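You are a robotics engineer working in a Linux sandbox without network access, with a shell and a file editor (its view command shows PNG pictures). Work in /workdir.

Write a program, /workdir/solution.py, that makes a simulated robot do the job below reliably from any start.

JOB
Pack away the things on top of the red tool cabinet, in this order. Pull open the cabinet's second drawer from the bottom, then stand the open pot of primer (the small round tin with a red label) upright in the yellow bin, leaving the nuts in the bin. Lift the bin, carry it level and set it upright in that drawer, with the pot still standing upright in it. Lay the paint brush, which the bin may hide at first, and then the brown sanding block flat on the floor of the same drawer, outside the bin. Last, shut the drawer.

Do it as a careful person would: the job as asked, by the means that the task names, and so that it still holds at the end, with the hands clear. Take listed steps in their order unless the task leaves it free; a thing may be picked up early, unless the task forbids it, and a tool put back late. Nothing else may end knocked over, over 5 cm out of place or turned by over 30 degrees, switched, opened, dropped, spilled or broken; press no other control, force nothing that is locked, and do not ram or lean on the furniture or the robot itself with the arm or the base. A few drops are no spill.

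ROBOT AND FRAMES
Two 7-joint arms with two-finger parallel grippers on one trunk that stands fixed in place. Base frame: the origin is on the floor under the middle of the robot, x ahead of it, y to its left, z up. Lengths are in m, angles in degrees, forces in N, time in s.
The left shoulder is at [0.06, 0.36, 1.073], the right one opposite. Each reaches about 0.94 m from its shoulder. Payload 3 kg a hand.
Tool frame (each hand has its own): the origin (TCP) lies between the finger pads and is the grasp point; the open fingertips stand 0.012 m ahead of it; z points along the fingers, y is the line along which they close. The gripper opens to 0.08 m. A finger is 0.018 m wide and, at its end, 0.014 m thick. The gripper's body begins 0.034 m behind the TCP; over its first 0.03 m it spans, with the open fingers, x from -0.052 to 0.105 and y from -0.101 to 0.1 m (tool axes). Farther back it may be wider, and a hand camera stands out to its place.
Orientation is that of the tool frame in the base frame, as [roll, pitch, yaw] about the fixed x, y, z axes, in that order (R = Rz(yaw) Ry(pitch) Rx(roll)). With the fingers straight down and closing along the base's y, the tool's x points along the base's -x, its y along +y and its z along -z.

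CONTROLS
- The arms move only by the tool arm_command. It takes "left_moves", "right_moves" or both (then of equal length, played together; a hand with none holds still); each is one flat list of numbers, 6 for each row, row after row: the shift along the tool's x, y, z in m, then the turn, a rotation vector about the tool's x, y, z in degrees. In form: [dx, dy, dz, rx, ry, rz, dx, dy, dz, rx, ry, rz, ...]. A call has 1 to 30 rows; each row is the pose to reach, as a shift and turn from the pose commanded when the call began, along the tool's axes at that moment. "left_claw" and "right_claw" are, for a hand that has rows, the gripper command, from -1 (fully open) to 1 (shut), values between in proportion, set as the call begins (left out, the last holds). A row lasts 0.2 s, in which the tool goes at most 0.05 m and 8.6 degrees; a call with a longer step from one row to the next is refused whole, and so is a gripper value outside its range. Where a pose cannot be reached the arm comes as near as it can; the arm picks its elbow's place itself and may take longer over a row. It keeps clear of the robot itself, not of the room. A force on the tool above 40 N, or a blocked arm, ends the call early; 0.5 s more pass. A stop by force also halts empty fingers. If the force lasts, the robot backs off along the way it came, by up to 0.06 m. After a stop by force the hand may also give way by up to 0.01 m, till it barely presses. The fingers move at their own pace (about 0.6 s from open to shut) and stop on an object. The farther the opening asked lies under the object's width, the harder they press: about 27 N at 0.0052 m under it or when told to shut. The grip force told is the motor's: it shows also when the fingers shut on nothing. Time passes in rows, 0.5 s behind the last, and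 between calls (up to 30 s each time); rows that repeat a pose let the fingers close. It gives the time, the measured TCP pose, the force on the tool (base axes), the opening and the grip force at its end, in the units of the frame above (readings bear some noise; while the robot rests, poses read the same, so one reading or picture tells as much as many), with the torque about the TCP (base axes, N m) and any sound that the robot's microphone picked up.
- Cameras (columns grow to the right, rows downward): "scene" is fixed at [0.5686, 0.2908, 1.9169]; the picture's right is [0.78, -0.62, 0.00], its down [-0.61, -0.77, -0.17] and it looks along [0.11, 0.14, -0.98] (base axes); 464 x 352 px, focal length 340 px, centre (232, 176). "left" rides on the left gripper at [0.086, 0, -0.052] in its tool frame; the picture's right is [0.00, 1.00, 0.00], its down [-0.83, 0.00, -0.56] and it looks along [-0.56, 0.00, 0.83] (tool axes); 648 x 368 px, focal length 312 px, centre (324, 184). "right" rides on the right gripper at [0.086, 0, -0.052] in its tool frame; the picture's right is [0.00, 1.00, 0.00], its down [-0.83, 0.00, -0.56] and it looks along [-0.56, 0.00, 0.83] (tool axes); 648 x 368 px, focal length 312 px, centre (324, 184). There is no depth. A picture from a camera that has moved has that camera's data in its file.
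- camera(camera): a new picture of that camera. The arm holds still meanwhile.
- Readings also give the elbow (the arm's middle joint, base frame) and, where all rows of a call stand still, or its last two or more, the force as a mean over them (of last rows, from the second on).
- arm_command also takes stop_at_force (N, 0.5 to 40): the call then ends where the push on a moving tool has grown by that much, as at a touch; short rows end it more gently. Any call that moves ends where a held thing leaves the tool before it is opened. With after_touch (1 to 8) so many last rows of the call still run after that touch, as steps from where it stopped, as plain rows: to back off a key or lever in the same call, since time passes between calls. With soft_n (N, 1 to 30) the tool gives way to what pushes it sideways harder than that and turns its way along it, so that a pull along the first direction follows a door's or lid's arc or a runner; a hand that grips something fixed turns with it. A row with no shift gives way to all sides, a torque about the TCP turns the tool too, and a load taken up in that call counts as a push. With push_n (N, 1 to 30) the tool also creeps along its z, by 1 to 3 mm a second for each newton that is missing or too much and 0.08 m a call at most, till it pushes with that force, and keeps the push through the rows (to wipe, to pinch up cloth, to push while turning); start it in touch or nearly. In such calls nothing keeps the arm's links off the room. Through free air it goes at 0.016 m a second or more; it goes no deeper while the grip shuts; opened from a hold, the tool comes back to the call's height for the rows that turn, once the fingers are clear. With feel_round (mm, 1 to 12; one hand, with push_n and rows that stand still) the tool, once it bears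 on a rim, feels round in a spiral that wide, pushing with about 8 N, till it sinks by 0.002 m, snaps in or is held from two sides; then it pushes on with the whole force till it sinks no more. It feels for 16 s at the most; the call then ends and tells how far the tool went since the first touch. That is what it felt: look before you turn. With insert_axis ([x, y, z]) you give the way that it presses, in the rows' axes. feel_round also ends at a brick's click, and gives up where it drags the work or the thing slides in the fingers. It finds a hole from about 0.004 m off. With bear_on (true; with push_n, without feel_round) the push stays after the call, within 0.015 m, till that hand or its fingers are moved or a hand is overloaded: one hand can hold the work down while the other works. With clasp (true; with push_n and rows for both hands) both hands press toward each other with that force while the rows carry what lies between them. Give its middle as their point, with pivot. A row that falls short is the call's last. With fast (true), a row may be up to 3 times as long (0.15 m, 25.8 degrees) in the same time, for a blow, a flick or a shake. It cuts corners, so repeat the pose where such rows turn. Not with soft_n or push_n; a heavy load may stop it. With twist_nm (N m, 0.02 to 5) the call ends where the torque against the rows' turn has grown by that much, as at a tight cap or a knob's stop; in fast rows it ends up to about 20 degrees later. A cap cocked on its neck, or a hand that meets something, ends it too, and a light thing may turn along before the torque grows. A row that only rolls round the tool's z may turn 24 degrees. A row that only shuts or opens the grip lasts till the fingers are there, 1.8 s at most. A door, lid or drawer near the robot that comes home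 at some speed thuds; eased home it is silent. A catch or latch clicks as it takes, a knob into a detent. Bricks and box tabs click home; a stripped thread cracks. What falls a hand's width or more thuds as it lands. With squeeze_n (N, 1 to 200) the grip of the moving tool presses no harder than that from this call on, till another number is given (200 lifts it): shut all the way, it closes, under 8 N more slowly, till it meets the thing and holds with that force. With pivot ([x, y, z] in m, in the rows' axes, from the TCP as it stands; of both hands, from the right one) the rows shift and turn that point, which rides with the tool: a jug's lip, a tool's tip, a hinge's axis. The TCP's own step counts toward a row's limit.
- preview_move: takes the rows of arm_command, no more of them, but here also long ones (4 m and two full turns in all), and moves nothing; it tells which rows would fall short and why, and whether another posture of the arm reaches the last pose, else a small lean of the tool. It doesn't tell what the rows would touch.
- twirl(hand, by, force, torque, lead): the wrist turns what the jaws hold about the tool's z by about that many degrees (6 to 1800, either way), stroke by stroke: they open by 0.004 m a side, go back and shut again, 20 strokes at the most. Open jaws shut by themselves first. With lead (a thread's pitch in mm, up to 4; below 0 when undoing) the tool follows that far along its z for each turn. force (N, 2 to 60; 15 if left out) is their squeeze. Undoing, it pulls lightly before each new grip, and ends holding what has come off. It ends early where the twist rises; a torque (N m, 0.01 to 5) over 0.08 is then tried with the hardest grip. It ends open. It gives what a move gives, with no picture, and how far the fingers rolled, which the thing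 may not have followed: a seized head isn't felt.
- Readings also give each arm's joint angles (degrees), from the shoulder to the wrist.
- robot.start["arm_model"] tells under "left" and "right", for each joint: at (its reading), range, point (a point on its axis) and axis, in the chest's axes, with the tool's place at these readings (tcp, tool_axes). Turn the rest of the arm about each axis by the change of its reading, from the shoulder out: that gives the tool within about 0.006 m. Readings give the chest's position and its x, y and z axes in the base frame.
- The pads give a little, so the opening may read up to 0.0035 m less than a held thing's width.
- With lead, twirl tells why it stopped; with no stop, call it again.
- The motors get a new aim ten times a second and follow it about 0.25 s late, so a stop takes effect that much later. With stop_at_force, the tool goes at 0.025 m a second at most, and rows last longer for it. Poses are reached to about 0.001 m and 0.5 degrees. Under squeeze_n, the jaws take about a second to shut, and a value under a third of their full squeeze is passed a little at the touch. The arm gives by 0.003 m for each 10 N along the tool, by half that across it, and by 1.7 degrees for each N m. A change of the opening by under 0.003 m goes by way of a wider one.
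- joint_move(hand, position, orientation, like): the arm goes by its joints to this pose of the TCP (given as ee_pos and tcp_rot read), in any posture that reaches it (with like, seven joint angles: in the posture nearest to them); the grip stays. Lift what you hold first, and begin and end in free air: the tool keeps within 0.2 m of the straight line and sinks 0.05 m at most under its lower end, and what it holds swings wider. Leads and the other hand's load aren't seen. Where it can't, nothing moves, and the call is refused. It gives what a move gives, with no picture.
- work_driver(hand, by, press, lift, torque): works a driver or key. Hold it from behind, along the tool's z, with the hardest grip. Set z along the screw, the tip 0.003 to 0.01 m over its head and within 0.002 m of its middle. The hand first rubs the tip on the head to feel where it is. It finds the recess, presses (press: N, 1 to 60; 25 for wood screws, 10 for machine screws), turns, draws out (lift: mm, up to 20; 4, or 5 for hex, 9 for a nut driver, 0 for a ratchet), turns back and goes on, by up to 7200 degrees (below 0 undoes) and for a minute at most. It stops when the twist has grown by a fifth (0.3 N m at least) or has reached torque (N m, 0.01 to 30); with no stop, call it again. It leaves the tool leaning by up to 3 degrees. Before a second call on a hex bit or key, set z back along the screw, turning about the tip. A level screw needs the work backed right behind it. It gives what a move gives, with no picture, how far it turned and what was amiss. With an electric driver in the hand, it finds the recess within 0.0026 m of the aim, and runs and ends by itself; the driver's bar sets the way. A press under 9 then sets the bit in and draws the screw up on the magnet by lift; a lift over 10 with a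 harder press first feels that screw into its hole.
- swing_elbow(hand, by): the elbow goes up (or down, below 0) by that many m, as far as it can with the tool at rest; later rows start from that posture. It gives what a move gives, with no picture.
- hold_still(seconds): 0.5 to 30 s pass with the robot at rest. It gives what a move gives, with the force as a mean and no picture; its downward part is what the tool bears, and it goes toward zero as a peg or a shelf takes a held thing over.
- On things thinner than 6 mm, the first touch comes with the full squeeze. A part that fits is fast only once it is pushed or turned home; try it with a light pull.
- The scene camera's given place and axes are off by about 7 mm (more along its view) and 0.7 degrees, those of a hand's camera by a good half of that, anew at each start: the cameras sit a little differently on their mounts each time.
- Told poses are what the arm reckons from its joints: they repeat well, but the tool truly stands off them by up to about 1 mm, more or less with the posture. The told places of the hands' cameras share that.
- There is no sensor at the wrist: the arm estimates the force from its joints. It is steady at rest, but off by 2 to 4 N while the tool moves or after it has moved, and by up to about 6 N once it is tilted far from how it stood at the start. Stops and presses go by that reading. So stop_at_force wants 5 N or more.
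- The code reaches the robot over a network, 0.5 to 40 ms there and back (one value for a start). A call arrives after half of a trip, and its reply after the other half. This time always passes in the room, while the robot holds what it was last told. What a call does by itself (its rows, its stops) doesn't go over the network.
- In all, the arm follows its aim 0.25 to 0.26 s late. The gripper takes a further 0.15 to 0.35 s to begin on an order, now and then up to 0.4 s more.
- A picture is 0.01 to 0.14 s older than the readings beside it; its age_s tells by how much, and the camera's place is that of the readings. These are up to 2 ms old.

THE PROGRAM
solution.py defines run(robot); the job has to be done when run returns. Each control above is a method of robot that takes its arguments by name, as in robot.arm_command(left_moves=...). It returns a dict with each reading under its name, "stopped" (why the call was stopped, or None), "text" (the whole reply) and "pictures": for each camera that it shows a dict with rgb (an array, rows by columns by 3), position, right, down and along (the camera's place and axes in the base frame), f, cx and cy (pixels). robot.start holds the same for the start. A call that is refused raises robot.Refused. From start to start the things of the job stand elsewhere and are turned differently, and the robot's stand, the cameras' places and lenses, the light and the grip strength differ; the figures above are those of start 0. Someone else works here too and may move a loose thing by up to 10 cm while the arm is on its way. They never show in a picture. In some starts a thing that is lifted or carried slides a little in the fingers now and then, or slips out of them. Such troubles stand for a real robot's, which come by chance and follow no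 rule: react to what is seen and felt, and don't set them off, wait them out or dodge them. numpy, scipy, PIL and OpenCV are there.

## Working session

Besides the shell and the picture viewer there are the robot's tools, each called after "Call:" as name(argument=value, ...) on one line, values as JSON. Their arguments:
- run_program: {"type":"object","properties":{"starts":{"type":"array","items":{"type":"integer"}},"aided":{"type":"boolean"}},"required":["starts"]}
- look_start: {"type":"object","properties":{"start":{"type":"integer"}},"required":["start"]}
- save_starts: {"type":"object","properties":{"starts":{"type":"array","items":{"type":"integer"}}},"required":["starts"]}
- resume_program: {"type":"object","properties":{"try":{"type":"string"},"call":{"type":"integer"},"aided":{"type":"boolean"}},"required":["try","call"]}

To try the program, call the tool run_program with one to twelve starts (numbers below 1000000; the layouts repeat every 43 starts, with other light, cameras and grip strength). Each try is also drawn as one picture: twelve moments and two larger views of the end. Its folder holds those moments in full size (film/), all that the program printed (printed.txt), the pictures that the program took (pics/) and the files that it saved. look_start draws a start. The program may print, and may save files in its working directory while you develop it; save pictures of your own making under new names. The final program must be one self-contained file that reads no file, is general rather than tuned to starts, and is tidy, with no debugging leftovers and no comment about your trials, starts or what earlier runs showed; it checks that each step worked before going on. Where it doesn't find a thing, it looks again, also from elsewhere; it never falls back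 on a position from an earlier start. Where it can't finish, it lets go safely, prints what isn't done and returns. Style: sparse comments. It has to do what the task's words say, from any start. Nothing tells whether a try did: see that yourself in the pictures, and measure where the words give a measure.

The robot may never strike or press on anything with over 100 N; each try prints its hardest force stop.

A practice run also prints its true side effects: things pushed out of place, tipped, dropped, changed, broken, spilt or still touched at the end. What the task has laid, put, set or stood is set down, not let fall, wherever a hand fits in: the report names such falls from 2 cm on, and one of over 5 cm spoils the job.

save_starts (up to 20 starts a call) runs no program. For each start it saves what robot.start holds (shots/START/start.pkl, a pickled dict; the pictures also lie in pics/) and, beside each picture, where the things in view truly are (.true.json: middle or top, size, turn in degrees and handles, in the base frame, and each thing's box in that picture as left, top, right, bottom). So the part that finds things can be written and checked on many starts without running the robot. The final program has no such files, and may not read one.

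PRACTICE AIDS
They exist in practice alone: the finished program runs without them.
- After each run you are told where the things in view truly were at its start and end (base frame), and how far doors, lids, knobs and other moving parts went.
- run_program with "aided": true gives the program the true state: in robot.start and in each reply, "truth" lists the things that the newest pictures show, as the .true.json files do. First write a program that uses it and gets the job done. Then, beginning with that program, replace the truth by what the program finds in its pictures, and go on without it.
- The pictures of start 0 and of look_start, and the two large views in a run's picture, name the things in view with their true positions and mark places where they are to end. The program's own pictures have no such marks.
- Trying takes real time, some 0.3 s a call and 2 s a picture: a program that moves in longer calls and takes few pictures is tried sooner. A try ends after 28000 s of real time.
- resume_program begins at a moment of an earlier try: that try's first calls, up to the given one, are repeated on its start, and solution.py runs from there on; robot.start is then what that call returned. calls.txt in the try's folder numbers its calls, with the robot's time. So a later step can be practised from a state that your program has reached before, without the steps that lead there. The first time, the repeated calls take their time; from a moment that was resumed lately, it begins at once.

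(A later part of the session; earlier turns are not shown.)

```bash
cd /workdir && cat dev/p1_kin.py dev/p2_plan.py dev/p5_view.py
```

```text
# ---------------------------------------------------------------- the arms

LINKS = [(0, 0, 0), (0, 0, -1), (0, .316, 1), (.0825, 0, 1), (-.0825, .384, -1), (0, 0, 1), (.088, 0, 1)]
SIGN = np.array([1, 1, 1, -1, 1, -1, 1])
ZERO = np.array([0, 0, 0, 0, 0, 180, 45])
TOOL = shift(z=0.207) @ turn("z", 135)
MIRROR = np.diag([1.0, -1.0, 1.0, 1.0])
LINK_BALLS = [
    [(0, -.075, 0, .062), (0, -.03, 0, .064), (0, 0, -.11, .065), (0, 0, -.17, .065)],
    [(0, 0, .03, .064), (0, 0, .075, .062), (0, -.06, .025, .06), (0, -.12, 0, .06), (0, -.175, 0, .06)],
    [(0, 0, -.09, .062), (.03, .02, -.05, .06), (.082, .06, 0, .058), (.082, .025, 0, .058)],
    [(0, 0, .025, .058), (0, 0, .06, .058), (-.082, .1, 0, .06), (-.045, .055, .015, .06)],
    [(0, 0, -.22, .06), (0, .04, -.18, .052), (0, .075, -.135, .036), (0, .085, -.095, .036),
     (0, .09, -.055, .04), (0, .082, 0, .052), (0, .035, 0, .052)],
    [(0, 0, -.005, .054), (.045, .02, 0, .052), (.088, .038, 0, .052), (.088, -.012, 0, .05)],
    [(0, 0, .075, .047), (.035, .035, .082, .028), (.052, .052, .085, .022)]]
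HAND_BALLS = np.vstack([
    balls(.022, (0, -.08, -.056), (0, .08, -.056), counts=(1, 9, 1)),
    balls(.032, (0, -.072, -.086), (0, .072, -.086), counts=(1, 5, 1)),
    balls(.013, (-.042, -.009, -.055), (-.042, .009, -.072), counts=(1, 2, 2)),
    [(.094, 0, -.065, .021), (.066, 0, -.075, .012), (.045, 0, -.084, .012)]])
HAND_EDGES = np.vstack([
    balls(.006, (-.014, -.095, -.04), (.014, .095, -.04), counts=(2, 15, 1)),
    balls(.004, (-.048, -.014, -.048), (-.048, .014, -.048), counts=(1, 4, 1)),
    balls(.005, (.085, -.014, -.053), (.1, .014, -.058), counts=(2, 3, 1))])


def finger_balls(opening):
    y = opening / 2
    return np.array([(0, s * (y + dy), z, r) for s in (-1, 1)
                     for dy, z, r in ((.007, .003, .009), (.009, -.01, .011), (.014, -.026, .013))])


class Kinematics:
    """One arm, for batches of joint angles in degrees. The left arm mirrors the right one."""

    def __init__(self, side, start):
        model = start["arm_model"][side]
        self.flip = MIRROR if side == "left" else np.eye(4)
        self.shoulder = np.add(start["chest position"], model["point"][0])
        self.low, self.high = np.transpose(model["range"])
        self.barred = np.zeros((0, 7))

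    def frames(self, q):
        angles = np.radians(np.atleast_2d(q) * SIGN + ZERO)
        c, s = np.cos(angles)[..., None], np.sin(angles)[..., None]
        F = np.zeros((len(angles), 8, 4, 4))
        F[:, :, 3, 3] = 1
        x, y, z = self.flip[:3, :3]
        p = self.shoulder
        for i, (a, d, twist) in enumerate(LINKS):
            if twist:
                y, z = twist * z, -twist * y
            p = p + a * x + d * z
            x, y = c[:, i] * x + s[:, i] * y, c[:, i] * y - s[:, i] * x
            F[:, i, :3, 0], F[:, i, :3, 1], F[:, i, :3, 2], F[:, i, :3, 3] = x, y, z, p
        F[:, 7] = F[:, 6] @ TOOL @ self.flip
        return F

    def tool(self, q):
        return self.frames(q)[0, 7]

    def postures(self, T, count=48):
        """All postures that reach T, for a spread of angles of the last joint."""
        T = self.flip @ shift(*-self.shoulder) @ T @ self.flip @ inv(TOOL)
        q7 = np.radians(np.linspace(self.low[6] + 3, self.high[6] - 3, count) + ZERO[6])
        q7, branch = np.tile(q7, 2), np.repeat([1, -1], count)
        c, s = np.cos(q7)[:, None], np.sin(q7)[:, None]
        x6, z6 = c * T[:3, 0] - s * T[:3, 1], s * T[:3, 0] + c * T[:3, 1]
        y6 = -T[:3, 2]
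        w = .088 * x6 - T[:3, 3]
        upper, fore = np.hypot(.316, .0825), np.hypot(.384, .0825)
        with np.errstate(invalid="ignore", divide="ignore"):
            inner = np.arccos((upper ** 2 + fore ** 2 - (w * w).sum(1)) / (2 * upper * fore))
            q4 = inner - np.pi - np.arctan2(.0825, .316) - np.arctan2(.0825, .384)
            across = .0825 - .0825 * np.cos(q4) - .316 * np.sin(q4)
            along = .0825 * np.sin(q4) - .316 * np.cos(q4) - .384
            wx, wy = (w * x6).sum(1), w @ y6
            q6 = np.arctan2(wx, wy) + branch * np.arccos(along / np.hypot(wx, wy))
            q6 = (q6 + np.pi / 3) % (2 * np.pi) - np.pi / 3
            c, s = np.cos(q6)[:, None], np.sin(q6)[:, None]
            x5, z5, y5 = c * x6 - s * y6, s * x6 + c * y6, -z6
            q5 = -np.arctan2((w * y5).sum(1) / across, (w * x5).sum(1) / across)
        c, s = np.cos(q5)[:, None], np.sin(q5)[:, None]
        x4, z4 = c * x5 - s * y5, -s * x5 - c * y5
        c, s = np.cos(q4)[:, None], np.sin(q4)[:, None]
        x3, z3, y3 = c * x4 - s * z5, s * x4 + c * z5, -z4
        found = []
        for k in (1, -1):
            q1 = np.arctan2(k * z3[:, 1], k * z3[:, 0])
            q3 = np.arctan2(k * y3[:, 2], -k * x3[:, 2])
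            found.append(np.column_stack([q1, k * np.arccos(np.clip(z3[:, 2], -1, 1)), q3, q4, q5, q6, q7]))
        q = (np.degrees(np.vstack(found)) - ZERO) * SIGN
        return q[self.slack(q) > 2]

    def slack(self, q):
        return np.minimum(q - self.low, self.high - q).min(-1)

    def berth(self, q):
        """How many degrees postures keep from those that the robot could not get to."""
        return np.linalg.norm(q[:, None] - self.barred, axis=2).min(1, initial=360)

    @staticmethod
    def regularity(q):
        """How many degrees postures keep from those where the elbow or the shoulder loses a freedom."""
        return np.min([q[:, 3] - 31, 162 - q[:, 3], np.hypot(q[:, 1], np.abs(q[:, 2]) - 90) - 19], 0)

    def jacobian(self, F):
        axes = F[:, :7, :3, 2] * (SIGN * self.flip[1, 1])[:, None]
        J = np.concatenate([np.cross(axes, F[:, 7:, :3, 3] - F[:, :7, :3, 3]), 0.3 * axes], 2)
        return J.transpose(0, 2, 1)

    def settle(self, q, T, rounds=4):
        """Newton steps from the postures q to the pose T: the new postures, and which of them arrived."""
        for k in range(rounds + 1):
            F = self.frames(q)
            spin = np.cross(F[:, 7, :3, :3], T[:3, :3], axis=-2).sum(-1) / 2
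            error = np.hstack([T[:3, 3] - F[:, 7, :3, 3], 0.3 * spin])
            if k == rounds:
                return q, np.linalg.norm(error, axis=1) < 4e-4
            J = self.jacobian(F)
            Jt = J.transpose(0, 2, 1)
            dq = np.degrees(Jt @ np.linalg.solve(J @ Jt + 2e-5 * np.eye(6), error[..., None]))[..., 0]
            q = q + dq / np.maximum(1, np.abs(dq).max(1, keepdims=True) / 20)

    def self_motion(self, q):
        return np.linalg.svd(self.jacobian(self.frames(q)))[2][:, -1]

    def body(self, q, extra):
        """Centres of the balls of the arm's links and of the balls `extra` that ride with the tool."""
        F = self.frames(q)
        parts = [np.array(b) for b in LINK_BALLS] + [extra]
        centres = [(F[:, i, :3, :3] @ b[:, :3].T + F[:, i, :3, 3:]) for i, b in enumerate(parts)]
        link = np.concatenate([np.full(len(b), i) for i, b in enumerate(parts)])
        return np.concatenate(centres, 2).transpose(0, 2, 1), np.concatenate([b[:, 3] for b in parts]), link


# ---------------------------------------------------------------- planning round obstacles

def block(T, low, high, radius=0.0):
    """An upright box between two corners of the frame T, its plan grown by a radius."""
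    low, high = np.array(low, float), np.array(high, float)
    return (*apply(T, (low + high) / 2), T[0, 0], T[1, 0], *(high - low) / 2, radius)


def distance(points, box):
    x, y, z, c, s, hx, hy, hz, radius = box
    dx, dy = points[..., 0] - x, points[..., 1] - y
    a, b = np.abs(c * dx + s * dy) - hx, np.abs(c * dy - s * dx) - hy
    plan = np.hypot(np.maximum(a, 0), np.maximum(b, 0)) + np.minimum(np.maximum(a, b), 0) - radius
    height = np.abs(points[..., 2] - z) - hz
    return np.hypot(np.maximum(plan, 0), np.maximum(height, 0)) + np.minimum(np.maximum(plan, height), 0)


def clearance(poses, body, boxes):
    """For each pose of a body of balls, its least gap to the boxes, up to 0.05."""
    poses = np.reshape(poses, (-1, 4, 4))
    centres = body[:, :3] @ poses[:, :3, :3].transpose(0, 2, 1) + poses[:, None, :3, 3]
    middle = centres.mean(1)
    spread = (np.linalg.norm(body[:, :3] - body[:, :3].mean(0), axis=1) + body[:, 3]).max()
    gaps = np.full(len(poses), .05)
    for box in boxes:
        near = distance(middle, box) < spread + gaps
        if near.any():
            gaps[near] = np.minimum(gaps[near], (distance(centres[near], box) - body[:, 3]).min(1))
    return gaps


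def strain(spare, ample=0.06):
    return (1 - np.clip(spare / ample, 0, 1)) ** 2


STAND = [block(pose(), (-.25, -.5, .695), (.168, .5, .742)),
         block(pose(), (0, 0, 0), (0, 0, .7), .08),
         block(pose(), (0, 0, 0), (0, 0, .08), .22),
         block(pose(), (-.2, 0, .7), (-.06, 0, 2.0), .055),
         block(pose(), (-.03, .36, .7), (.06, .36, .87), .085),
         block(pose(), (-.03, -.36, .7), (.06, -.36, .87), .085)]


class Space:
    """Where one arm, with the given balls riding on its tool, is free to go."""
    rng = np.random.default_rng(0)

    def __init__(self, kin, boxes, other_arm, riding):
        self.kin, self.boxes, self.other_arm, self.riding = kin, boxes, other_arm, riding

    def room(self, q):
        """Spare distance of each posture; below zero it is not allowed."""
        q = np.atleast_2d(q)
        if not len(q):
            return np.zeros(0)
        centres, radii, link = self.kin.body(q, self.riding)
        radii = radii + np.where(link < 6, .012, np.where(link == 6, .005, 0))
        spare = np.minimum(0.08, np.minimum(self.kin.slack(q) - 3, self.kin.regularity(q)) / 200)
        middle = (centres.max(0) + centres.min(0)) / 2
        spread = np.linalg.norm(centres - middle, axis=2).max(0) + radii + 0.08
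        for box, first in [(b, 0) for b in self.boxes] + [(b, 2) for b in STAND]:
            near = (distance(middle, box) < spread) & (link >= first)
            if near.any():
                spare = np.minimum(spare, (distance(centres[:, near], box) - radii[near]).min(1))
        apart = np.linalg.norm(middle[:, None] - self.other_arm[:, :3], axis=2) - self.other_arm[:, 3]
        i, j = np.nonzero(apart < spread[:, None] + .025)
        if len(i):
            d = np.linalg.norm(centres[:, i] - self.other_arm[j, :3], axis=2)
            spare = np.minimum(spare, (d - radii[i] - self.other_arm[j, 3] - .025).min(1))
        forearm = (link == 4) & (np.cumsum(link == 4) <= 3)
        for a, b, extra in ((link <= 1, link >= 5, 0.0), (forearm, link == 7, -.01)):
            A, B = centres[:, a], centres[:, b]
            d2 = (A * A).sum(2)[:, :, None] + (B * B).sum(2)[:, None] - 2 * A @ B.transpose(0, 2, 1)
            d = np.sqrt(np.maximum(d2, 0)) - radii[a][:, None] - radii[b] - extra
            spare = np.minimum(spare, d.min((1, 2)))
        return spare

    def postures(self, T, count=72):
        q = self.kin.postures(T, count)
        return q[(self.room(q) > 0) & (self.kin.berth(q) > 20)]

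    def best_room(self, *poses):
        """The room of the best posture at the tightest of some tool poses."""
        options = [self.kin.postures(T, 30) for T in poses]
        return min(self.room(q).max() for q in options) if all(map(len, options)) else -1.0

    def follow(self, starts, path, free=(), width=16):
        """Beam search for postures along a path of tool poses: the best cost and trail, or None.

        The elbow may be steered at the indices in `free`; elsewhere it moves as little as it can."""
        q = np.atleast_2d(starts)
        cost, trails = np.zeros(len(q)), q[:, None]
        for i, T in enumerate(path[1:], 1):
            if not len(q):
                break
            drift = self.kin.self_motion(q)
            steps = (0, -7, 7) if i in free else (0,)
            parent = np.tile(np.arange(len(q)), len(steps))
            new, arrived = self.kin.settle(np.vstack([q + s * drift for s in steps]), T)
            change = np.linalg.norm(new - q[parent], axis=1)
            keep = arrived & (change < 32)
            new, parent, change = new[keep], parent[keep], change[keep]
            spare = self.room(new)
            total = cost[parent] + (strain(spare) + 2 * strain(spare, .012) + (change / 25) ** 2) / len(path)
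            order = np.argsort(total)
            order = order[spare[order] > 0]
            cell = 9.0
            while True:
                distinct = np.sort(np.unique(np.floor(new[order] / cell), axis=0, return_index=True)[1])
                if len(distinct) <= width or cell > 100:
                    break
                cell *= 1.4
            order = order[distinct][:width]
            q, cost = new[order], total[order]
            trails = np.concatenate([trails[parent[order]], q[:, None]], 1)
        return (cost[0], trails[0]) if len(q) else None

    def retrace(self, trail, path):
        """The same as follow, by bending the trail of a path that was nearly the same."""
        guide = trail[np.linspace(0, len(trail) - 1, len(path)).round().astype(int)]
        q, arrived = map(np.concatenate, zip(*(self.kin.settle(g[None], T, 6) for g, T in zip(guide, path))))
        spare = self.room(q)
        return (strain(spare).mean(), q) if arrived.all() and spare.min() > -.003 else None

    def line(self, a, b):
        sweep = np.radians(np.abs(b - a)) @ [.8, .8, .55, .55, .28, .28, .16]
        return np.linspace(a, b, int(sweep / 0.025) + 2)

    def route(self, start, goals, effort=500):
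        """A free way in joint space to one of the goals, as a list of postures, or None."""
        goals = np.atleast_2d(goals)
        goals = goals[np.argsort(np.linalg.norm(goals - start, axis=1))]
        ends = np.vstack([start, goals])
        allowance = np.minimum(self.room(ends) - .003, .012)
        berth = min(20, self.kin.berth(ends).min()) - 1

        def free(a, b):
            q = self.line(a, b)
            need = (allowance + np.linalg.norm(q[:, None] - ends, axis=2) / 1500).min(1)
            good = (self.room(q) >= np.minimum(need, .012)) & (self.kin.berth(q) > berth)
            return q, len(q) if good.all() else int(np.argmin(good))

        def joined(a, b):
            q, n = free(a, b)
            return n == len(q)

        def grow(tree, target):
            nodes, parents = tree
            i = int(np.argmin(np.linalg.norm(np.array(nodes) - target, axis=1)))
            q, n = free(nodes[i], target)
            if n < len(q) and n < 5:
                return False, False
            nodes.append(q[-1] if n == len(q) else q[n - 3])
            parents.append(i)
            return True, n == len(q)

        def trail(tree):
            i, out = len(tree[0]) - 1, []
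            while i >= 0:
                out.append(tree[0][i])
                i = tree[1][i]
            return out

        for goal in goals[:3]:
            if joined(start, goal):
                return [start, goal]
        trees = ([start], [-1]), (list(goals), [-1] * len(goals))
        for _ in range(effort):
            a, b = sorted(trees, key=lambda tree: len(tree[0]))
            centre = a[0][self.rng.integers(len(a[0]))]
            target = np.clip(centre + self.rng.normal(0, 28, 7), self.kin.low + 8, self.kin.high - 8)
            if grow(a, target)[0] and grow(b, a[0][-1])[1]:
                way = trail(trees[0])[::-1] + trail(trees[1])[1:]
                break
        else:
            return None
        for _ in range(60):
            if len(way) < 3:
                break
            i, j = np.sort(self.rng.choice(len(way) - 1, 2, replace=False))
            a = way[i] + (way[i + 1] - way[i]) * self.rng.choice([0, self.rng.random()])
            b = way[j + 1] + (way[j] - way[j + 1]) * self.rng.choice([0, self.rng.random()])
            if joined(a, b):
                way = way[:i + 1] + [a, b] + way[j + 1:]
                way = way[:1] + [q for p, q in zip(way, way[1:]) if np.abs(p - q).max() > 1e-6]
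        return way



# ---------------------------------------------------------------- pictures

def climb(score, start, steps, rounds=5):
    """Pattern search for a nearby maximum, halving the steps each round. Gives the score and the place."""
    x, moves = np.array(start, float), np.diag(steps).astype(float)
    best = score(x)
    for _ in range(rounds):
        for _ in range(12):
            before = x
            for move in moves:
                for trial in (x + move, x - move):
                    if (value := score(trial)) > best:
                        best, x = value, trial
                        break
            if x is before:
                break
            if (value := score(2 * x - before)) > best:
                best, x = value, 2 * x - before
        moves /= 2
    return best, x


def nudge(x):
    """A small pose from a shift and a rotation vector in degrees."""
    return pose(x[:3], Rotation.from_rotvec(x[3:], degrees=True).as_matrix())


def pick(image, pixels):
    """Values of an image between its pixels; zero outside."""
    grid = np.reshape(pixels, (-1, pixels.shape[-2], 2)).astype(np.float32)
    return cv2.remap(image, grid, None, cv2.INTER_LINEAR).reshape(pixels.shape[:-1] + image.shape[2:])


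class View:
    """One picture, sorted into colours, with what is known to block its rays."""

    def __init__(self, picture, correction=np.eye(4)):
        self.f, self.centre = picture["f"], np.array([picture["cx"], picture["cy"]])
        self.place(camera_pose(picture) @ correction)
        self.rgb = cv2.GaussianBlur(picture["rgb"].astype(np.float32), (0, 0), .7)
        self.light = self.rgb.mean(2)
        r, g, b = np.log(self.rgb + 6).transpose(2, 0, 1)
        warm, sallow = r - g, g - b
        plain = (np.hypot(warm, sallow) < .2) & (self.light > 25) & (self.light < 100)
        if plain.mean() > .03:
            warm, sallow = warm - np.median(warm[plain]), sallow - np.median(sallow[plain])
        hue, chroma = np.degrees(np.arctan2(sallow, warm)), np.hypot(warm, sallow)
        self.colours = np.select([(np.abs(hue) < 28) & (chroma > .22),
                                  (hue > 35) & (hue < 71) & (chroma > .22) & (self.light > 55),
                                  (hue >= 71) & (hue < 110) & (chroma > .36),
                                  self.light > 110], [RED, TAN, YELLOW, PALE], DARK)
        self.redness = np.clip(warm / .35 - .3, 0, 1) * (np.abs(hue) < 35) * self.rgb[..., 0] / 200
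        self.depth = np.full(self.light.shape, 9.0, np.float32)

    def place(self, T):
        self.T, self.back, self.eye = T, inv(T), T[:3, 3]

    def pixels(self, points):
        local = apply(self.back, points)
        return local[..., :2] / np.maximum(local[..., 2:], .01) * self.f + self.centre

    def rays(self, pixels=None):
        if pixels is None:
            pixels = np.indices(self.light.shape)[::-1].transpose(1, 2, 0)
        return unit(np.insert((pixels - self.centre) / self.f, 2, 1.0, -1)) @ self.T[:3, :3].T

    def lift(self, pixels, z):
        rays = self.rays(pixels)
        return self.eye + rays * (z - self.eye[2]) / rays[..., 2:]

    def hide(self, boxes=(), body=()):
        """Notes how far each ray gets before it meets one of the boxes or balls."""
        rays = self.rays().astype(np.float32)
        for x, y, z, c, s, hx, hy, hz, radius in boxes:
            R = np.array([[c, -s, 0], [s, c, 0], [0, 0, 1]], np.float32)
            pace = 1 / (np.tensordot(R.T, rays, (1, 2)) + 1e-9)
            middle = (((x, y, z) - self.eye) @ R).astype(np.float32)[:, None, None] * pace
            half = np.float32([hx + radius, hy + radius, hz])[:, None, None] * np.abs(pace)
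            near, far = (middle - half).max(0), (middle + half).min(0)
            self.depth = np.where((near > 0) & (near < far), np.minimum(self.depth, near), self.depth)
        for *centre, radius in body:
            to = np.float32(centre - self.eye)
            if to @ to > radius ** 2:
                self.depth[rays @ to > np.sqrt(to @ to - radius ** 2)] = 0

    def cover(self, thing, T):
        margin = 2 * int(.004 * self.f / np.linalg.norm(apply(T, UP * thing.height) - self.eye)) + 3
        mask = self.stencil([thing.balls()[:, :3]] + thing.outline(), T)
        self.depth[cv2.dilate(mask, np.ones((margin, margin))) > 0] = 0

    def shows(self, points):
        return pick(self.depth, self.pixels(points)) > np.linalg.norm(points - self.eye, axis=-1) - .02

    def window(self, area, height):
        """The pixels that can show a thing of this height which stands in an area."""
        rays, window = self.rays(), np.zeros(self.light.shape, bool)
        for z in np.linspace(.002, height, 2 + int(height / .02)):
            reach = (area.T[2, 3] + z - self.eye[2]) / np.minimum(rays[..., 2], -1e-6)
            local = apply(inv(area.T), self.eye + reach[..., None] * rays)
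            window |= (reach > 0) & (reach < self.depth) & (np.abs(local[..., :2]) < area.half).all(-1)
        return window

    def outlines(self, parts, T):
        return [cv2.convexHull(np.int32(np.clip(self.pixels(apply(T, part)), -3000, 3000) * 16)) for part in parts]

    def stencil(self, parts, T, scale=1):
        """The outline of some convex parts at a pose, as a mask. With a scale it has room round the picture."""
        mask = np.zeros(self.light.shape, np.uint8)
        for outline in self.outlines(parts, T):
            cv2.fillConvexPoly(mask, outline // scale + np.int32(self.centre * 16 * (1 - 1 / scale)), 1, shift=4)
        return mask

    def total(self, image, parts, T):
        return cv2.sumElems(cv2.copyTo(image, self.stencil(parts, T)))[0]

    def area_of(self, parts, T):
        return max(1, 9 * int(self.stencil(parts, T, 3).sum()))


def hand_correction(picture, tool, opening):
    """What a hand camera's told pose lacks, from where the edges of the finger pads lie in its picture."""
    view = View(picture)
    light = np.log(view.light + 10)
    shifts = np.array(list(itertools.product(np.arange(-44, 44.1, .5), repeat=2)))[:, None]
    edge = np.vstack([np.linspace((.009, .009, .007), (.009, .009, -.005), 10),
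                      np.linspace((.007, .008, -.0055), (-.003, .0083, -.0055), 10)]) + (0, opening / 2, 0)
    tips, found = [], []
    for side in (-1, 1):
        points = apply(tool, edge * (1, side, 1))
        pixels = view.pixels(points) + shifts
        inside = pixels[..., 1] < len(light) - 1
        contrast = sum(np.clip(pick(light, pixels + (side * d, 0)) - pick(light, pixels - (side * d, 0)), -.3, most)
                       for d, most in ((1.2, 1), (4, .4)))
        tips.append(points[9])
        found.append(pixels[np.argmax((contrast * inside).sum(1) / np.maximum(inside.sum(1), 14)), 9])

    def residuals(x):
        view.place(camera_pose(picture) @ nudge(x))
        return np.concatenate([(view.pixels(tips) - found).ravel() / 1.5, x[:3] / .004, x[3:] / .4])

    fit = least_squares(residuals, np.zeros(6), x_scale=[.004] * 3 + [.4] * 3)
    return nudge(fit.x) if fit.cost < 15 else np.eye(4)
```

Call:
run_program(starts=[135,192,193,194,195,196,197,198,199,200,201,202], aided=true)

```text
start 135: the program ran to its end; ended at 479 s after 301 calls; force stops 0; side effects: none; picture: runs/037_start135/film.png
truly, at the start (base frame, m): fifth tool cabinet drawer middle [0.765, 0.1, 0.433], slid to 0.0 (shut 0.0, open 0.375); primer pot middle [0.723, -0.165, 0.997], turned -138.0 degrees; nut bin top [0.76, 0.1, 0.964], turned -180.0 degrees; nut bin middle [0.76, 0.1, 1.022], turned -180.0 degrees; paint brush middle [0.948, 0.314, 0.968], turned -94.0 degrees; sanding block middle [0.834, 0.352, 0.975], turned 67.0 degrees
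truly, at the end (base frame, m): fifth tool cabinet drawer middle [0.765, 0.1, 0.433], slid to -0.0 (shut 0.0, open 0.375); nut bin middle [0.821, -0.094, 0.429], turned 90.0 degrees; paint brush middle [0.817, 0.271, 0.374], turned 0.0 degrees; sanding block middle [0.818, 0.151, 0.381], turned 0.0 degrees
truly, parts that move: fifth tool cabinet drawer slides from 0 (shut) to 375 (open) mm: 0 at the start, 0 to 366.5 on the way, -0 at the end; top tool cabinet drawer slides from 0 (shut) to 375 (open) mm: 0 at the start, 0 to 0 on the way, 0 at the end; second tool cabinet drawer slides from 0 (shut) to 375 (open) mm: 0 at the start, 0 to 0 on the way, 0 at the end; third tool cabinet drawer slides from 0 (shut) to 375 (open) mm: 0 at the start, 0 to 0 on the way, 0 at the end; fourth tool cabinet drawer slides from 0 (shut) to 375 (open) mm: 0 at the start, 0 to 0 on the way, 0 at the end; bottom tool cabinet drawer slides from 0 (shut) to 375 (open) mm: 0 at the start, 0 to 0 on the way, 0 at the end
All things are packed away and the drawer is shut.

start 192: the program ran to its end; ended at 492 s after 298 calls; force stops 0; side effects: none; picture: runs/037_start192/film.png
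truly, at the start (base frame, m): fifth tool cabinet drawer middle [0.715, 0.15, 0.433], slid to 0.0 (shut 0.0, open 0.375); primer pot middle [0.713, -0.075, 0.997], turned -65.0 degrees; nut bin top [0.71, 0.15, 0.964], turned -180.0 degrees; nut bin middle [0.71, 0.15, 1.022], turned -180.0 degrees; paint brush middle [0.929, 0.094, 0.968], turned -89.0 degrees; sanding block middle [0.78, 0.374, 0.975], turned -169.0 degrees; nut middle [0.703, 0.081, 0.968], turned 16.0 degrees; nut middle [0.756, 0.072, 0.968], turned 41.0 degrees; nut middle [0.716, 0.114, 0.968], turned 42.0 degrees; nut middle [0.71, 0.202, 0.968], turned 1.0 degrees; nut middle [0.742, 0.122, 0.968], turned 26.0 degrees; nut middle [0.707, 0.158, 0.968], turned 42.0 degrees; nut middle [0.757, 0.199, 0.968], turned 51.0 degrees; nut middle [0.749, 0.17, 0.968], turned 14.0 degrees
truly, at the end (base frame, m): fifth tool cabinet drawer middle [0.715, 0.15, 0.433], slid to -0.0 (shut 0.0, open 0.375); paint brush middle [0.798, 0.345, 0.374], turned -30.0 degrees; sanding block middle [0.768, 0.223, 0.381], turned -90.0 degrees; press ram middle [0.57, -0.57, 1.146], slid to 0.0 (shut 0.0, open 0.045)
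truly, parts that move: fifth tool cabinet drawer slides from 0 (shut) to 375 (open) mm: 0 at the start, 0 to 367.6 on the way, -0 at the end; second tool cabinet drawer slides from 0 (shut) to 375 (open) mm: 0 at the start, 0 to 0 on the way, 0 at the end; top tool cabinet drawer slides from 0 (shut) to 375 (open) mm: 0 at the start, 0 to 0 on the way, 0 at the end; third tool cabinet drawer slides from 0 (shut) to 375 (open) mm: 0 at the start, 0 to 0 on the way, 0 at the end; fourth tool cabinet drawer slides from 0 (shut) to 375 (open) mm: 0 at the start, 0 to 0 on the way, 0 at the end; bottom tool cabinet drawer slides from 0 (shut) to 375 (open) mm: 0 at the start, 0 to 0 on the way, 0 at the end; right steel cupboard door turns from 0 (shut) to 105 (open) degrees: 0 at the start, 0 to 0 on the way, 0 at the end; press ram slides from 0 (shut) to 45 (open) mm: 0 at the start, 0 to 0 on the way, 0 at the end
All things are packed away and the drawer is shut.

start 193: the program ran to its end; ended at 438 s after 269 calls; force stops 0; side effects: none; picture: runs/037_start193/film.png
truly, at the start (base frame, m): fifth tool cabinet drawer middle [0.765, 0.1, 0.433], slid to 0.0 (shut 0.0, open 0.375); primer pot middle [0.728, -0.174, 0.997], turned 103.0 degrees; nut bin top [0.76, 0.1, 0.964], turned -180.0 degrees; nut bin middle [0.76, 0.1, 1.022], turned -180.0 degrees; paint brush middle [0.975, 0.234, 0.968], turned -74.0 degrees; sanding block middle [0.825, 0.331, 0.975], turned -143.0 degrees; nut middle [0.806, 0.022, 0.968], turned 41.0 degrees
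truly, at the end (base frame, m): fifth tool cabinet drawer middle [0.765, 0.1, 0.433], slid to -0.0 (shut 0.0, open 0.375); sanding block middle [0.88, 0.19, 0.381], turned -150.0 degrees
truly, parts that move: fifth tool cabinet drawer slides from 0 (shut) to 375 (open) mm: 0 at the start, 0 to 367.4 on the way, -0 at the end; top tool cabinet drawer slides from 0 (shut) to 375 (open) mm: 0 at the start, 0 to 0 on the way, 0 at the end; second tool cabinet drawer slides from 0 (shut) to 375 (open) mm: 0 at the start, 0 to 0 on the way, 0 at the end; third tool cabinet drawer slides from 0 (shut) to 375 (open) mm: 0 at the start, 0 to 0 on the way, 0 at the end; fourth tool cabinet drawer slides from 0 (shut) to 375 (open) mm: 0 at the start, 0 to 0 on the way, 0 at the end; bottom tool cabinet drawer slides from 0 (shut) to 375 (open) mm: 0 at the start, 0 to 0 on the way, 0 at the end; right steel cupboard door turns from 0 (shut) to 105 (open) degrees: 0 at the start, 0 to 0 on the way, 0 at the end
All things are packed away and the drawer is shut.

start 194: the program ran to its end; ended at 529 s after 302 calls; force stops 0; side effects: none; picture: runs/037_start194/film.png
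truly, at the start (base frame, m): fifth tool cabinet drawer middle [0.612, 0.612, 0.433], slid to 0.0 (shut 0.0, open 0.375); primer pot middle [0.824, 0.438, 0.997], turned 37.0 degrees; nut bin top [0.608, 0.608, 0.964], turned -135.0 degrees; nut bin middle [0.608, 0.608, 1.022], turned -135.0 degrees; paint brush middle [0.808, 0.73, 0.968], turned -5.0 degrees; sanding block middle [0.566, 0.843, 0.975], turned 51.0 degrees; nut middle [0.572, 0.644, 0.968], turned 46.0 degrees; nut middle [0.607, 0.676, 0.968], turned 96.0 degrees; nut middle [0.638, 0.586, 0.968], turned 87.0 degrees; nut middle [0.622, 0.65, 0.968], turned 59.0 degrees; nut middle [0.651, 0.611, 0.968], turned 71.0 degrees; nut middle [0.696, 0.586, 0.968], turned 86.0 degrees; top tool cabinet drawer middle [0.616, 0.616, 0.872], slid to 0.0 (shut 0.0, open 0.375)
truly, at the end (base frame, m): fifth tool cabinet drawer middle [0.612, 0.612, 0.433], slid to -0.0 (shut 0.0, open 0.375); sanding block middle [0.555, 0.742, 0.381], turned 45.0 degrees
truly, parts that move: fifth tool cabinet drawer slides from 0 (shut) to 375 (open) mm: 0 at the start, 0 to 368.2 on the way, -0 at the end; top tool cabinet drawer slides from 0 (shut) to 375 (open) mm: 0 at the start, 0 to 0 on the way, 0 at the end; third tool cabinet drawer slides from 0 (shut) to 375 (open) mm: 0 at the start, 0 to 0 on the way, 0 at the end; second tool cabinet drawer slides from 0 (shut) to 375 (open) mm: 0 at the start, 0 to 0 on the way, 0 at the end; fourth tool cabinet drawer slides from 0 (shut) to 375 (open) mm: 0 at the start, 0 to 0 on the way, 0 at the end; bottom tool cabinet drawer slides from 0 (shut) to 375 (open) mm: 0 at the start, 0 to 0 on the way, 0 at the end
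All things are packed away and the drawer is shut.

start 195: the program ran to its end; ended at 453 s after 285 calls; force stops 0; side effects: none; picture: runs/037_start195/film.png
truly, at the start (base frame, m): fifth tool cabinet drawer middle [0.715, -0.25, 0.433], slid to 0.0 (shut 0.0, open 0.375); primer pot middle [0.918, -0.506, 0.997], turned -28.0 degrees; nut bin top [0.721, -0.306, 0.964], turned -5.0 degrees; nut bin middle [0.721, -0.306, 1.022], turned -5.0 degrees; paint brush middle [0.945, -0.116, 0.968], turned 78.0 degrees; sanding block middle [0.709, 0.015, 0.975], turned -2.0 degrees; nut middle [0.718, -0.269, 0.968], turned -142.0 degrees; nut middle [0.717, -0.357, 0.968], turned 176.0 degrees; nut middle [0.723, -0.314, 0.968], turned -143.0 degrees; nut middle [0.734, -0.238, 0.968], turned -169.0 degrees; nut middle [0.758, -0.276, 0.968], turned -131.0 degrees; nut middle [0.765, -0.321, 0.968], turned -137.0 degrees; nut middle [0.758, -0.371, 0.968], turned -154.0 degrees; nut middle [0.769, -0.24, 0.968], turned -144.0 degrees; top tool cabinet drawer middle [0.721, -0.25, 0.872], slid to 0.0 (shut 0.0, open 0.375)
truly, at the end (base frame, m): fifth tool cabinet drawer middle [0.715, -0.25, 0.433], slid to -0.0 (shut 0.0, open 0.375); primer pot middle [0.766, -0.433, 0.415], turned 101.0 degrees; nut bin middle [0.77, -0.437, 0.429], turned 90.0 degrees; paint brush middle [0.775, -0.073, 0.374], turned -180.0 degrees; sanding block middle [0.767, -0.193, 0.381], turned -90.0 degrees
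truly, parts that move: fifth tool cabinet drawer slides from 0 (shut) to 375 (open) mm: 0 at the start, 0 to 367.6 on the way, -0 at the end; top tool cabinet drawer slides from 0 (shut) to 375 (open) mm: 0 at the start, 0 to 0 on the way, 0 at the end; second tool cabinet drawer slides from 0 (shut) to 375 (open) mm: 0 at the start, 0 to 0 on the way, 0 at the end; third tool cabinet drawer slides from 0 (shut) to 375 (open) mm: 0 at the start, 0 to 0 on the way, 0 at the end; fourth tool cabinet drawer slides from 0 (shut) to 375 (open) mm: 0 at the start, 0 to 0 on the way, 0 at the end; bottom tool cabinet drawer slides from 0 (shut) to 375 (open) mm: 0 at the start, 0 to 0 on the way, 0 at the end; right steel cupboard door turns from 0 (shut) to 105 (open) degrees: 0 at the start, 0 to 0 on the way, 0 at the end
All things are packed away and the drawer is shut.

start 196: the program ran to its end; ended at 587 s after 356 calls; force stops 0; side effects: none; picture: runs/037_start196/film.png
truly, at the start (base frame, m): fifth tool cabinet drawer middle [0.715, 0.05, 0.433], slid to 0.0 (shut 0.0, open 0.375); primer pot middle [0.858, -0.217, 0.997], turned 174.0 degrees; nut bin top [0.71, 0.05, 0.964], turned -180.0 degrees; nut bin middle [0.71, 0.05, 1.022], turned -180.0 degrees; paint brush middle [0.907, 0.158, 0.968], turned -47.0 degrees; sanding block middle [0.665, 0.301, 0.975], turned -109.0 degrees; nut middle [0.756, -0.028, 0.968], turned 41.0 degrees; nut middle [0.716, 0.014, 0.968], turned 42.0 degrees; nut middle [0.742, 0.022, 0.968], turned 26.0 degrees; nut middle [0.71, 0.102, 0.968], turned 1.0 degrees; nut middle [0.707, 0.058, 0.968], turned 42.0 degrees; nut middle [0.757, 0.099, 0.968], turned 51.0 degrees; nut middle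 [0.749, 0.07, 0.968], turned 14.0 degrees; top tool cabinet drawer middle [0.721, 0.05, 0.872], slid to 0.0 (shut 0.0, open 0.375)
truly, at the end (base frame, m): fifth tool cabinet drawer middle [0.715, 0.05, 0.433], slid to -0.0 (shut 0.0, open 0.375); paint brush middle [0.798, 0.243, 0.374], turned 30.0 degrees; sanding block middle [0.801, 0.122, 0.381], turned -120.0 degrees
truly, parts that move: fifth tool cabinet drawer slides from 0 (shut) to 375 (open) mm: 0 at the start, 0 to 368.5 on the way, -0 at the end; top tool cabinet drawer slides from 0 (shut) to 375 (open) mm: 0 at the start, 0 to 0 on the way, 0 at the end; press lever turns from 0 (shut) to 86 (open) degrees: -0 at the start, -0 to -0 on the way, -0 at the end; right steel cupboard door turns from 0 (shut) to 105 (open) degrees: 0 at the start, 0 to 0 on the way, 0 at the end; second tool cabinet drawer slides from 0 (shut) to 375 (open) mm: 0 at the start, 0 to 0 on the way, 0 at the end; third tool cabinet drawer slides from 0 (shut) to 375 (open) mm: 0 at the start, 0 to 0 on the way, 0 at the end; fourth tool cabinet drawer slides from 0 (shut) to 375 (open) mm: 0 at the start, 0 to 0 on the way, 0 at the end; bottom tool cabinet drawer slides from 0 (shut) to 375 (open) mm: 0 at the start, 0 to 0 on the way, 0 at the end
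All things are packed away and the drawer is shut.

start 197: the program ran to its end; ended at 635 s after 370 calls; force stops 0; side effects: none; picture: runs/037_start197/film.png
truly, at the start (base frame, m): fifth tool cabinet drawer middle [0.665, 0.2, 0.433], slid to 0.0 (shut 0.0, open 0.375); primer pot middle [0.879, -0.07, 0.997], turned -145.0 degrees; nut bin top [0.66, 0.2, 0.964], turned -180.0 degrees; nut bin middle [0.66, 0.2, 1.022], turned -180.0 degrees; paint brush middle [0.939, 0.197, 0.968], turned 97.0 degrees; sanding block middle [0.823, 0.383, 0.975], turned 36.0 degrees; nut middle [0.66, 0.251, 0.968], turned 1.0 degrees; nut middle [0.707, 0.249, 0.968], turned 51.0 degrees; nut middle [0.699, 0.219, 0.968], turned 14.0 degrees; press lever middle [0.565, -0.47, 1.317], turned to -0.0 degrees (shut 0.0, open 86.0); nut middle [0.692, 0.172, 0.968], turned 26.0 degrees
truly, at the end (base frame, m): fifth tool cabinet drawer middle [0.665, 0.2, 0.433], slid to -0.0 (shut 0.0, open 0.375); sanding block middle [0.711, 0.25, 0.381], turned 90.0 degrees; press ram middle [0.52, -0.52, 1.146], slid to 0.0 (shut 0.0, open 0.045); press lever middle [0.565, -0.47, 1.317], turned to -0.0 degrees (shut 0.0, open 86.0); press die middle [0.52, -0.52, 1.018], slid to -0.0 (shut 0.0, open 0.007)
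truly, parts that move: fifth tool cabinet drawer slides from 0 (shut) to 375 (open) mm: 0 at the start, 0 to 353.8 on the way, -0 at the end; press lever turns from 0 (shut) to 86 (open) degrees: -0 at the start, -0 to -0 on the way, -0 at the end; press ram slides from 0 (shut) to 45 (open) mm: 0 at the start, 0 to 0 on the way, 0 at the end; right steel cupboard door turns from 0 (shut) to 105 (open) degrees: 0 at the start, 0 to 0 on the way, 0 at the end; third tool cabinet drawer slides from 0 (shut) to 375 (open) mm: 0 at the start, 0 to 0 on the way, 0 at the end; fourth tool cabinet drawer slides from 0 (shut) to 375 (open) mm: 0 at the start, 0 to 0 on the way, 0 at the end; second tool cabinet drawer slides from 0 (shut) to 375 (open) mm: 0 at the start, 0 to 0 on the way, 0 at the end; bottom tool cabinet drawer slides from 0 (shut) to 375 (open) mm: 0 at the start, 0 to 0 on the way, 0 at the end
All things are packed away and the drawer is shut.

start 198: the program ran to its end; ended at 463 s after 288 calls; force stops 0; side effects: none; picture: runs/037_start198/film.png
truly, at the start (base frame, m): fifth tool cabinet drawer middle [0.715, -0.25, 0.433], slid to 0.0 (shut 0.0, open 0.375); primer pot middle [0.861, -0.488, 0.997], turned -164.0 degrees; nut bin top [0.71, -0.25, 0.964], turned -180.0 degrees; nut bin middle [0.71, -0.25, 1.022], turned -180.0 degrees; paint brush middle [0.901, -0.084, 0.968], turned -69.0 degrees; sanding block middle [0.669, -0.056, 0.975], turned 59.0 degrees; nut middle [0.742, -0.278, 0.968], turned 26.0 degrees; nut middle [0.756, -0.328, 0.968], turned 41.0 degrees; nut middle [0.749, -0.231, 0.968], turned 14.0 degrees; nut middle [0.757, -0.201, 0.968], turned 51.0 degrees; top tool cabinet drawer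 middle [0.721, -0.25, 0.872], slid to 0.0 (shut 0.0, open 0.375)
truly, at the end (base frame, m): fifth tool cabinet drawer middle [0.715, -0.25, 0.433], slid to -0.0 (shut 0.0, open 0.375); primer pot middle [0.767, -0.049, 0.415], turned -63.0 degrees; nut bin middle [0.768, -0.055, 0.429], turned -90.0 degrees; paint brush middle [0.766, -0.421, 0.374], turned 0.0 degrees; sanding block middle [0.769, -0.303, 0.381], turned 90.0 degrees
truly, parts that move: fifth tool cabinet drawer slides from 0 (shut) to 375 (open) mm: 0 at the start, 0 to 365.7 on the way, -0 at the end; top tool cabinet drawer slides from 0 (shut) to 375 (open) mm: 0 at the start, 0 to 0 on the way, 0 at the end; second tool cabinet drawer slides from 0 (shut) to 375 (open) mm: 0 at the start, 0 to 0 on the way, 0 at the end; third tool cabinet drawer slides from 0 (shut) to 375 (open) mm: 0 at the start, 0 to 0 on the way, 0 at the end; fourth tool cabinet drawer slides from 0 (shut) to 375 (open) mm: 0 at the start, 0 to 0 on the way, 0 at the end; bottom tool cabinet drawer slides from 0 (shut) to 375 (open) mm: 0 at the start, 0 to 0 on the way, 0 at the end; right steel cupboard door turns from 0 (shut) to 105 (open) degrees: 0 at the start, 0 to 0 on the way, 0 at the end
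All things are packed away and the drawer is shut.

start 199: the program ran to its end; ended at 443 s after 279 calls; force stops 0; side effects: none; picture: runs/037_start199/film.png
truly, at the start (base frame, m): fifth tool cabinet drawer middle [0.715, -0.25, 0.433], slid to 0.0 (shut 0.0, open 0.375); primer pot middle [0.724, -0.488, 0.997], turned -169.0 degrees; nut bin top [0.733, -0.283, 0.964], turned 68.0 degrees; nut bin middle [0.733, -0.283, 1.022], turned 68.0 degrees; paint brush middle [0.97, -0.253, 0.968], turned 107.0 degrees; sanding block middle [0.703, 0.019, 0.975], turned 138.0 degrees; nut middle [0.736, -0.326, 0.968], turned -98.0 degrees; nut middle [0.76, -0.344, 0.968], turned -61.0 degrees; nut middle [0.76, -0.245, 0.968], turned -64.0 degrees
truly, at the end (base frame, m): fifth tool cabinet drawer middle [0.715, -0.25, 0.433], slid to -0.0 (shut 0.0, open 0.375); nut bin middle [0.77, -0.44, 0.429], turned 90.0 degrees; paint brush middle [0.764, -0.077, 0.374], turned 2.0 degrees; sanding block middle [0.768, -0.199, 0.381], turned 89.0 degrees
truly, parts that move: fifth tool cabinet drawer slides from 0 (shut) to 375 (open) mm: 0 at the start, 0 to 369.8 on the way, -0 at the end; top tool cabinet drawer slides from 0 (shut) to 375 (open) mm: 0 at the start, 0 to 0 on the way, 0 at the end; second tool cabinet drawer slides from 0 (shut) to 375 (open) mm: 0 at the start, 0 to 0 on the way, 0 at the end; third tool cabinet drawer slides from 0 (shut) to 375 (open) mm: 0 at the start, 0 to 0 on the way, 0 at the end; fourth tool cabinet drawer slides from 0 (shut) to 375 (open) mm: 0 at the start, 0 to 0 on the way, 0 at the end; bottom tool cabinet drawer slides from 0 (shut) to 375 (open) mm: 0 at the start, 0 to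 0 on the way, 0 at the end; right steel cupboard door turns from 0 (shut) to 105 (open) degrees: 0 at the start, 0 to 0 on the way, 0 at the end
All things are packed away and the drawer is shut.

start 200: the program ran to its end; ended at 590 s after 349 calls; force stops 0; side effects: none; picture: runs/037_start200/film.png
truly, at the start (base frame, m): fifth tool cabinet drawer middle [0.665, 0.3, 0.433], slid to 0.0 (shut 0.0, open 0.375); primer pot middle [0.777, 0.037, 0.997], turned -127.0 degrees; nut bin top [0.66, 0.3, 0.964], turned -180.0 degrees; nut bin middle [0.66, 0.3, 1.022], turned -180.0 degrees; paint brush middle [0.957, 0.266, 0.968], turned 99.0 degrees; sanding block middle [0.678, 0.571, 0.975], turned -138.0 degrees; nut middle [0.692, 0.272, 0.968], turned 26.0 degrees; nut middle [0.699, 0.32, 0.968], turned 14.0 degrees; press lever middle [0.565, -0.369, 1.317], turned to -0.0 degrees (shut 0.0, open 86.0)
truly, at the end (base frame, m): fifth tool cabinet drawer middle [0.665, 0.3, 0.433], slid to -0.0 (shut 0.0, open 0.375); nut bin middle [0.714, 0.106, 0.429], turned 90.0 degrees; paint brush middle [0.709, 0.47, 0.374], turned 0.0 degrees; sanding block middle [0.711, 0.31, 0.381], turned -180.0 degrees; press ram middle [0.52, -0.42, 1.146], slid to 0.0 (shut 0.0, open 0.045); press lever middle [0.565, -0.369, 1.317], turned to -0.0 degrees (shut 0.0, open 86.0); marker pen middle [0.42, -0.6, 0.909], turned -175.0 degrees
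truly, parts that move: fifth tool cabinet drawer slides from 0 (shut) to 375 (open) mm: 0 at the start, 0 to 354.7 on the way, -0 at the end; press lever turns from 0 (shut) to 86 (open) degrees: -0 at the start, -0 to -0 on the way, -0 at the end; press ram slides from 0 (shut) to 45 (open) mm: 0 at the start, 0 to 0 on the way, 0 at the end; right steel cupboard door turns from 0 (shut) to 105 (open) degrees: 0 at the start, 0 to 0 on the way, 0 at the end; second tool cabinet drawer slides from 0 (shut) to 375 (open) mm: 0 at the start, 0 to 0 on the way, 0 at the end; third tool cabinet drawer slides from 0 (shut) to 375 (open) mm: 0 at the start, 0 to 0 on the way, 0 at the end; fourth tool cabinet drawer slides from 0 (shut) to 375 (open) mm: 0 at the start, 0 to 0 on the way, 0 at the end; bottom tool cabinet drawer slides from 0 (shut) to 375 (open) mm: 0 at the start, 0 to 0 on the way, 0 at the end
All things are packed away and the drawer is shut.

start 201: the program ran to its end; ended at 485 s after 301 calls; force stops 0; side effects: none; picture: runs/037_start201/film.png
truly, at the start (base frame, m): fifth tool cabinet drawer middle [0.715, -0.05, 0.433], slid to 0.0 (shut 0.0, open 0.375); primer pot middle [0.795, -0.3, 0.997], turned -53.0 degrees; nut bin top [0.796, -0.048, 0.964], turned -91.0 degrees; nut bin middle [0.796, -0.048, 1.022], turned -91.0 degrees; paint brush middle [0.913, 0.1, 0.968], turned 9.0 degrees; sanding block middle [0.79, 0.22, 0.975], turned 149.0 degrees; nut middle [0.745, -0.047, 0.968], turned 90.0 degrees; nut middle [0.748, 0.0, 0.968], turned 140.0 degrees; nut middle [0.777, -0.008, 0.968], turned 103.0 degrees; press lever middle [0.615, -0.719, 1.317], turned to -0.0 degrees (shut 0.0, open 86.0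)
truly, at the end (base frame, m): fifth tool cabinet drawer middle [0.715, -0.05, 0.433], slid to -0.0 (shut 0.0, open 0.375); paint brush middle [0.799, 0.143, 0.374], turned 30.0 degrees; sanding block middle [0.828, 0.023, 0.381], turned 150.0 degrees
truly, parts that move: fifth tool cabinet drawer slides from 0 (shut) to 375 (open) mm: 0 at the start, 0 to 365.9 on the way, -0 at the end; press lever turns from 0 (shut) to 86 (open) degrees: -0 at the start, -0 to -0 on the way, -0 at the end; top tool cabinet drawer slides from 0 (shut) to 375 (open) mm: 0 at the start, 0 to 0 on the way, 0 at the end; second tool cabinet drawer slides from 0 (shut) to 375 (open) mm: 0 at the start, 0 to 0 on the way, 0 at the end; third tool cabinet drawer slides from 0 (shut) to 375 (open) mm: 0 at the start, 0 to 0 on the way, 0 at the end; fourth tool cabinet drawer slides from 0 (shut) to 375 (open) mm: 0 at the start, 0 to 0 on the way, 0 at the end; bottom tool cabinet drawer slides from 0 (shut) to 375 (open) mm: 0 at the start, 0 to 0 on the way, 0 at the end; press ram slides from 0 (shut) to 45 (open) mm: 0 at the start, 0 to 0 on the way, 0 at the end
All things are packed away and the drawer is shut.

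start 202: the program ran to its end; ended at 508 s after 304 calls; force stops 0; side effects: none; picture: runs/037_start202/film.png
truly, at the start (base frame, m): fifth tool cabinet drawer middle [0.715, 0.25, 0.433], slid to 0.0 (shut 0.0, open 0.375); primer pot middle [0.851, 0.098, 0.997], turned 3.0 degrees; nut bin top [0.71, 0.25, 0.964], turned -180.0 degrees; nut bin middle [0.71, 0.25, 1.022], turned -180.0 degrees; paint brush middle [0.884, 0.32, 0.968], turned 63.0 degrees; sanding block middle [0.8, 0.52, 0.975], turned -101.0 degrees; nut middle [0.703, 0.181, 0.968], turned 16.0 degrees; nut middle [0.71, 0.301, 0.968], turned 1.0 degrees; nut middle [0.716, 0.213, 0.968], turned 42.0 degrees; nut middle [0.756, 0.172, 0.968], turned 41.0 degrees; nut middle [0.707, 0.258, 0.968], turned 42.0 degrees; nut middle [0.742, 0.222, 0.968], turned 26.0 degrees; nut middle [0.757, 0.299, 0.968], turned 51.0 degrees
truly, at the end (base frame, m): fifth tool cabinet drawer middle [0.715, 0.25, 0.433], slid to -0.0 (shut 0.0, open 0.375); paint brush middle [0.708, 0.304, 0.374], turned 120.0 degrees; sanding block middle [0.796, 0.381, 0.381], turned 180.0 degrees; press ram middle [0.57, -0.47, 1.146], slid to 0.0 (shut 0.0, open 0.045); press die middle [0.57, -0.47, 1.018], slid to -0.0 (shut 0.0, open 0.007)
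truly, parts that move: fifth tool cabinet drawer slides from 0 (shut) to 375 (open) mm: 0 at the start, 0 to 370.3 on the way, -0 at the end; right steel cupboard door turns from 0 (shut) to 105 (open) degrees: 0 at the start, 0 to 0 on the way, 0 at the end; top tool cabinet drawer slides from 0 (shut) to 375 (open) mm: 0 at the start, 0 to 0 on the way, 0 at the end; second tool cabinet drawer slides from 0 (shut) to 375 (open) mm: 0 at the start, 0 to 0 on the way, 0 at the end; third tool cabinet drawer slides from 0 (shut) to 375 (open) mm: 0 at the start, 0 to 0 on the way, 0 at the end; fourth tool cabinet drawer slides from 0 (shut) to 375 (open) mm: 0 at the start, 0 to 0 on the way, 0 at the end; bottom tool cabinet drawer slides from 0 (shut) to 375 (open) mm: 0 at the start, 0 to 0 on the way, 0 at the end; press ram slides from 0 (shut) to 45 (open) mm: 0 at the start, 0 to 0 on the way, 0 at the end
All things are packed away and the drawer is shut.
```

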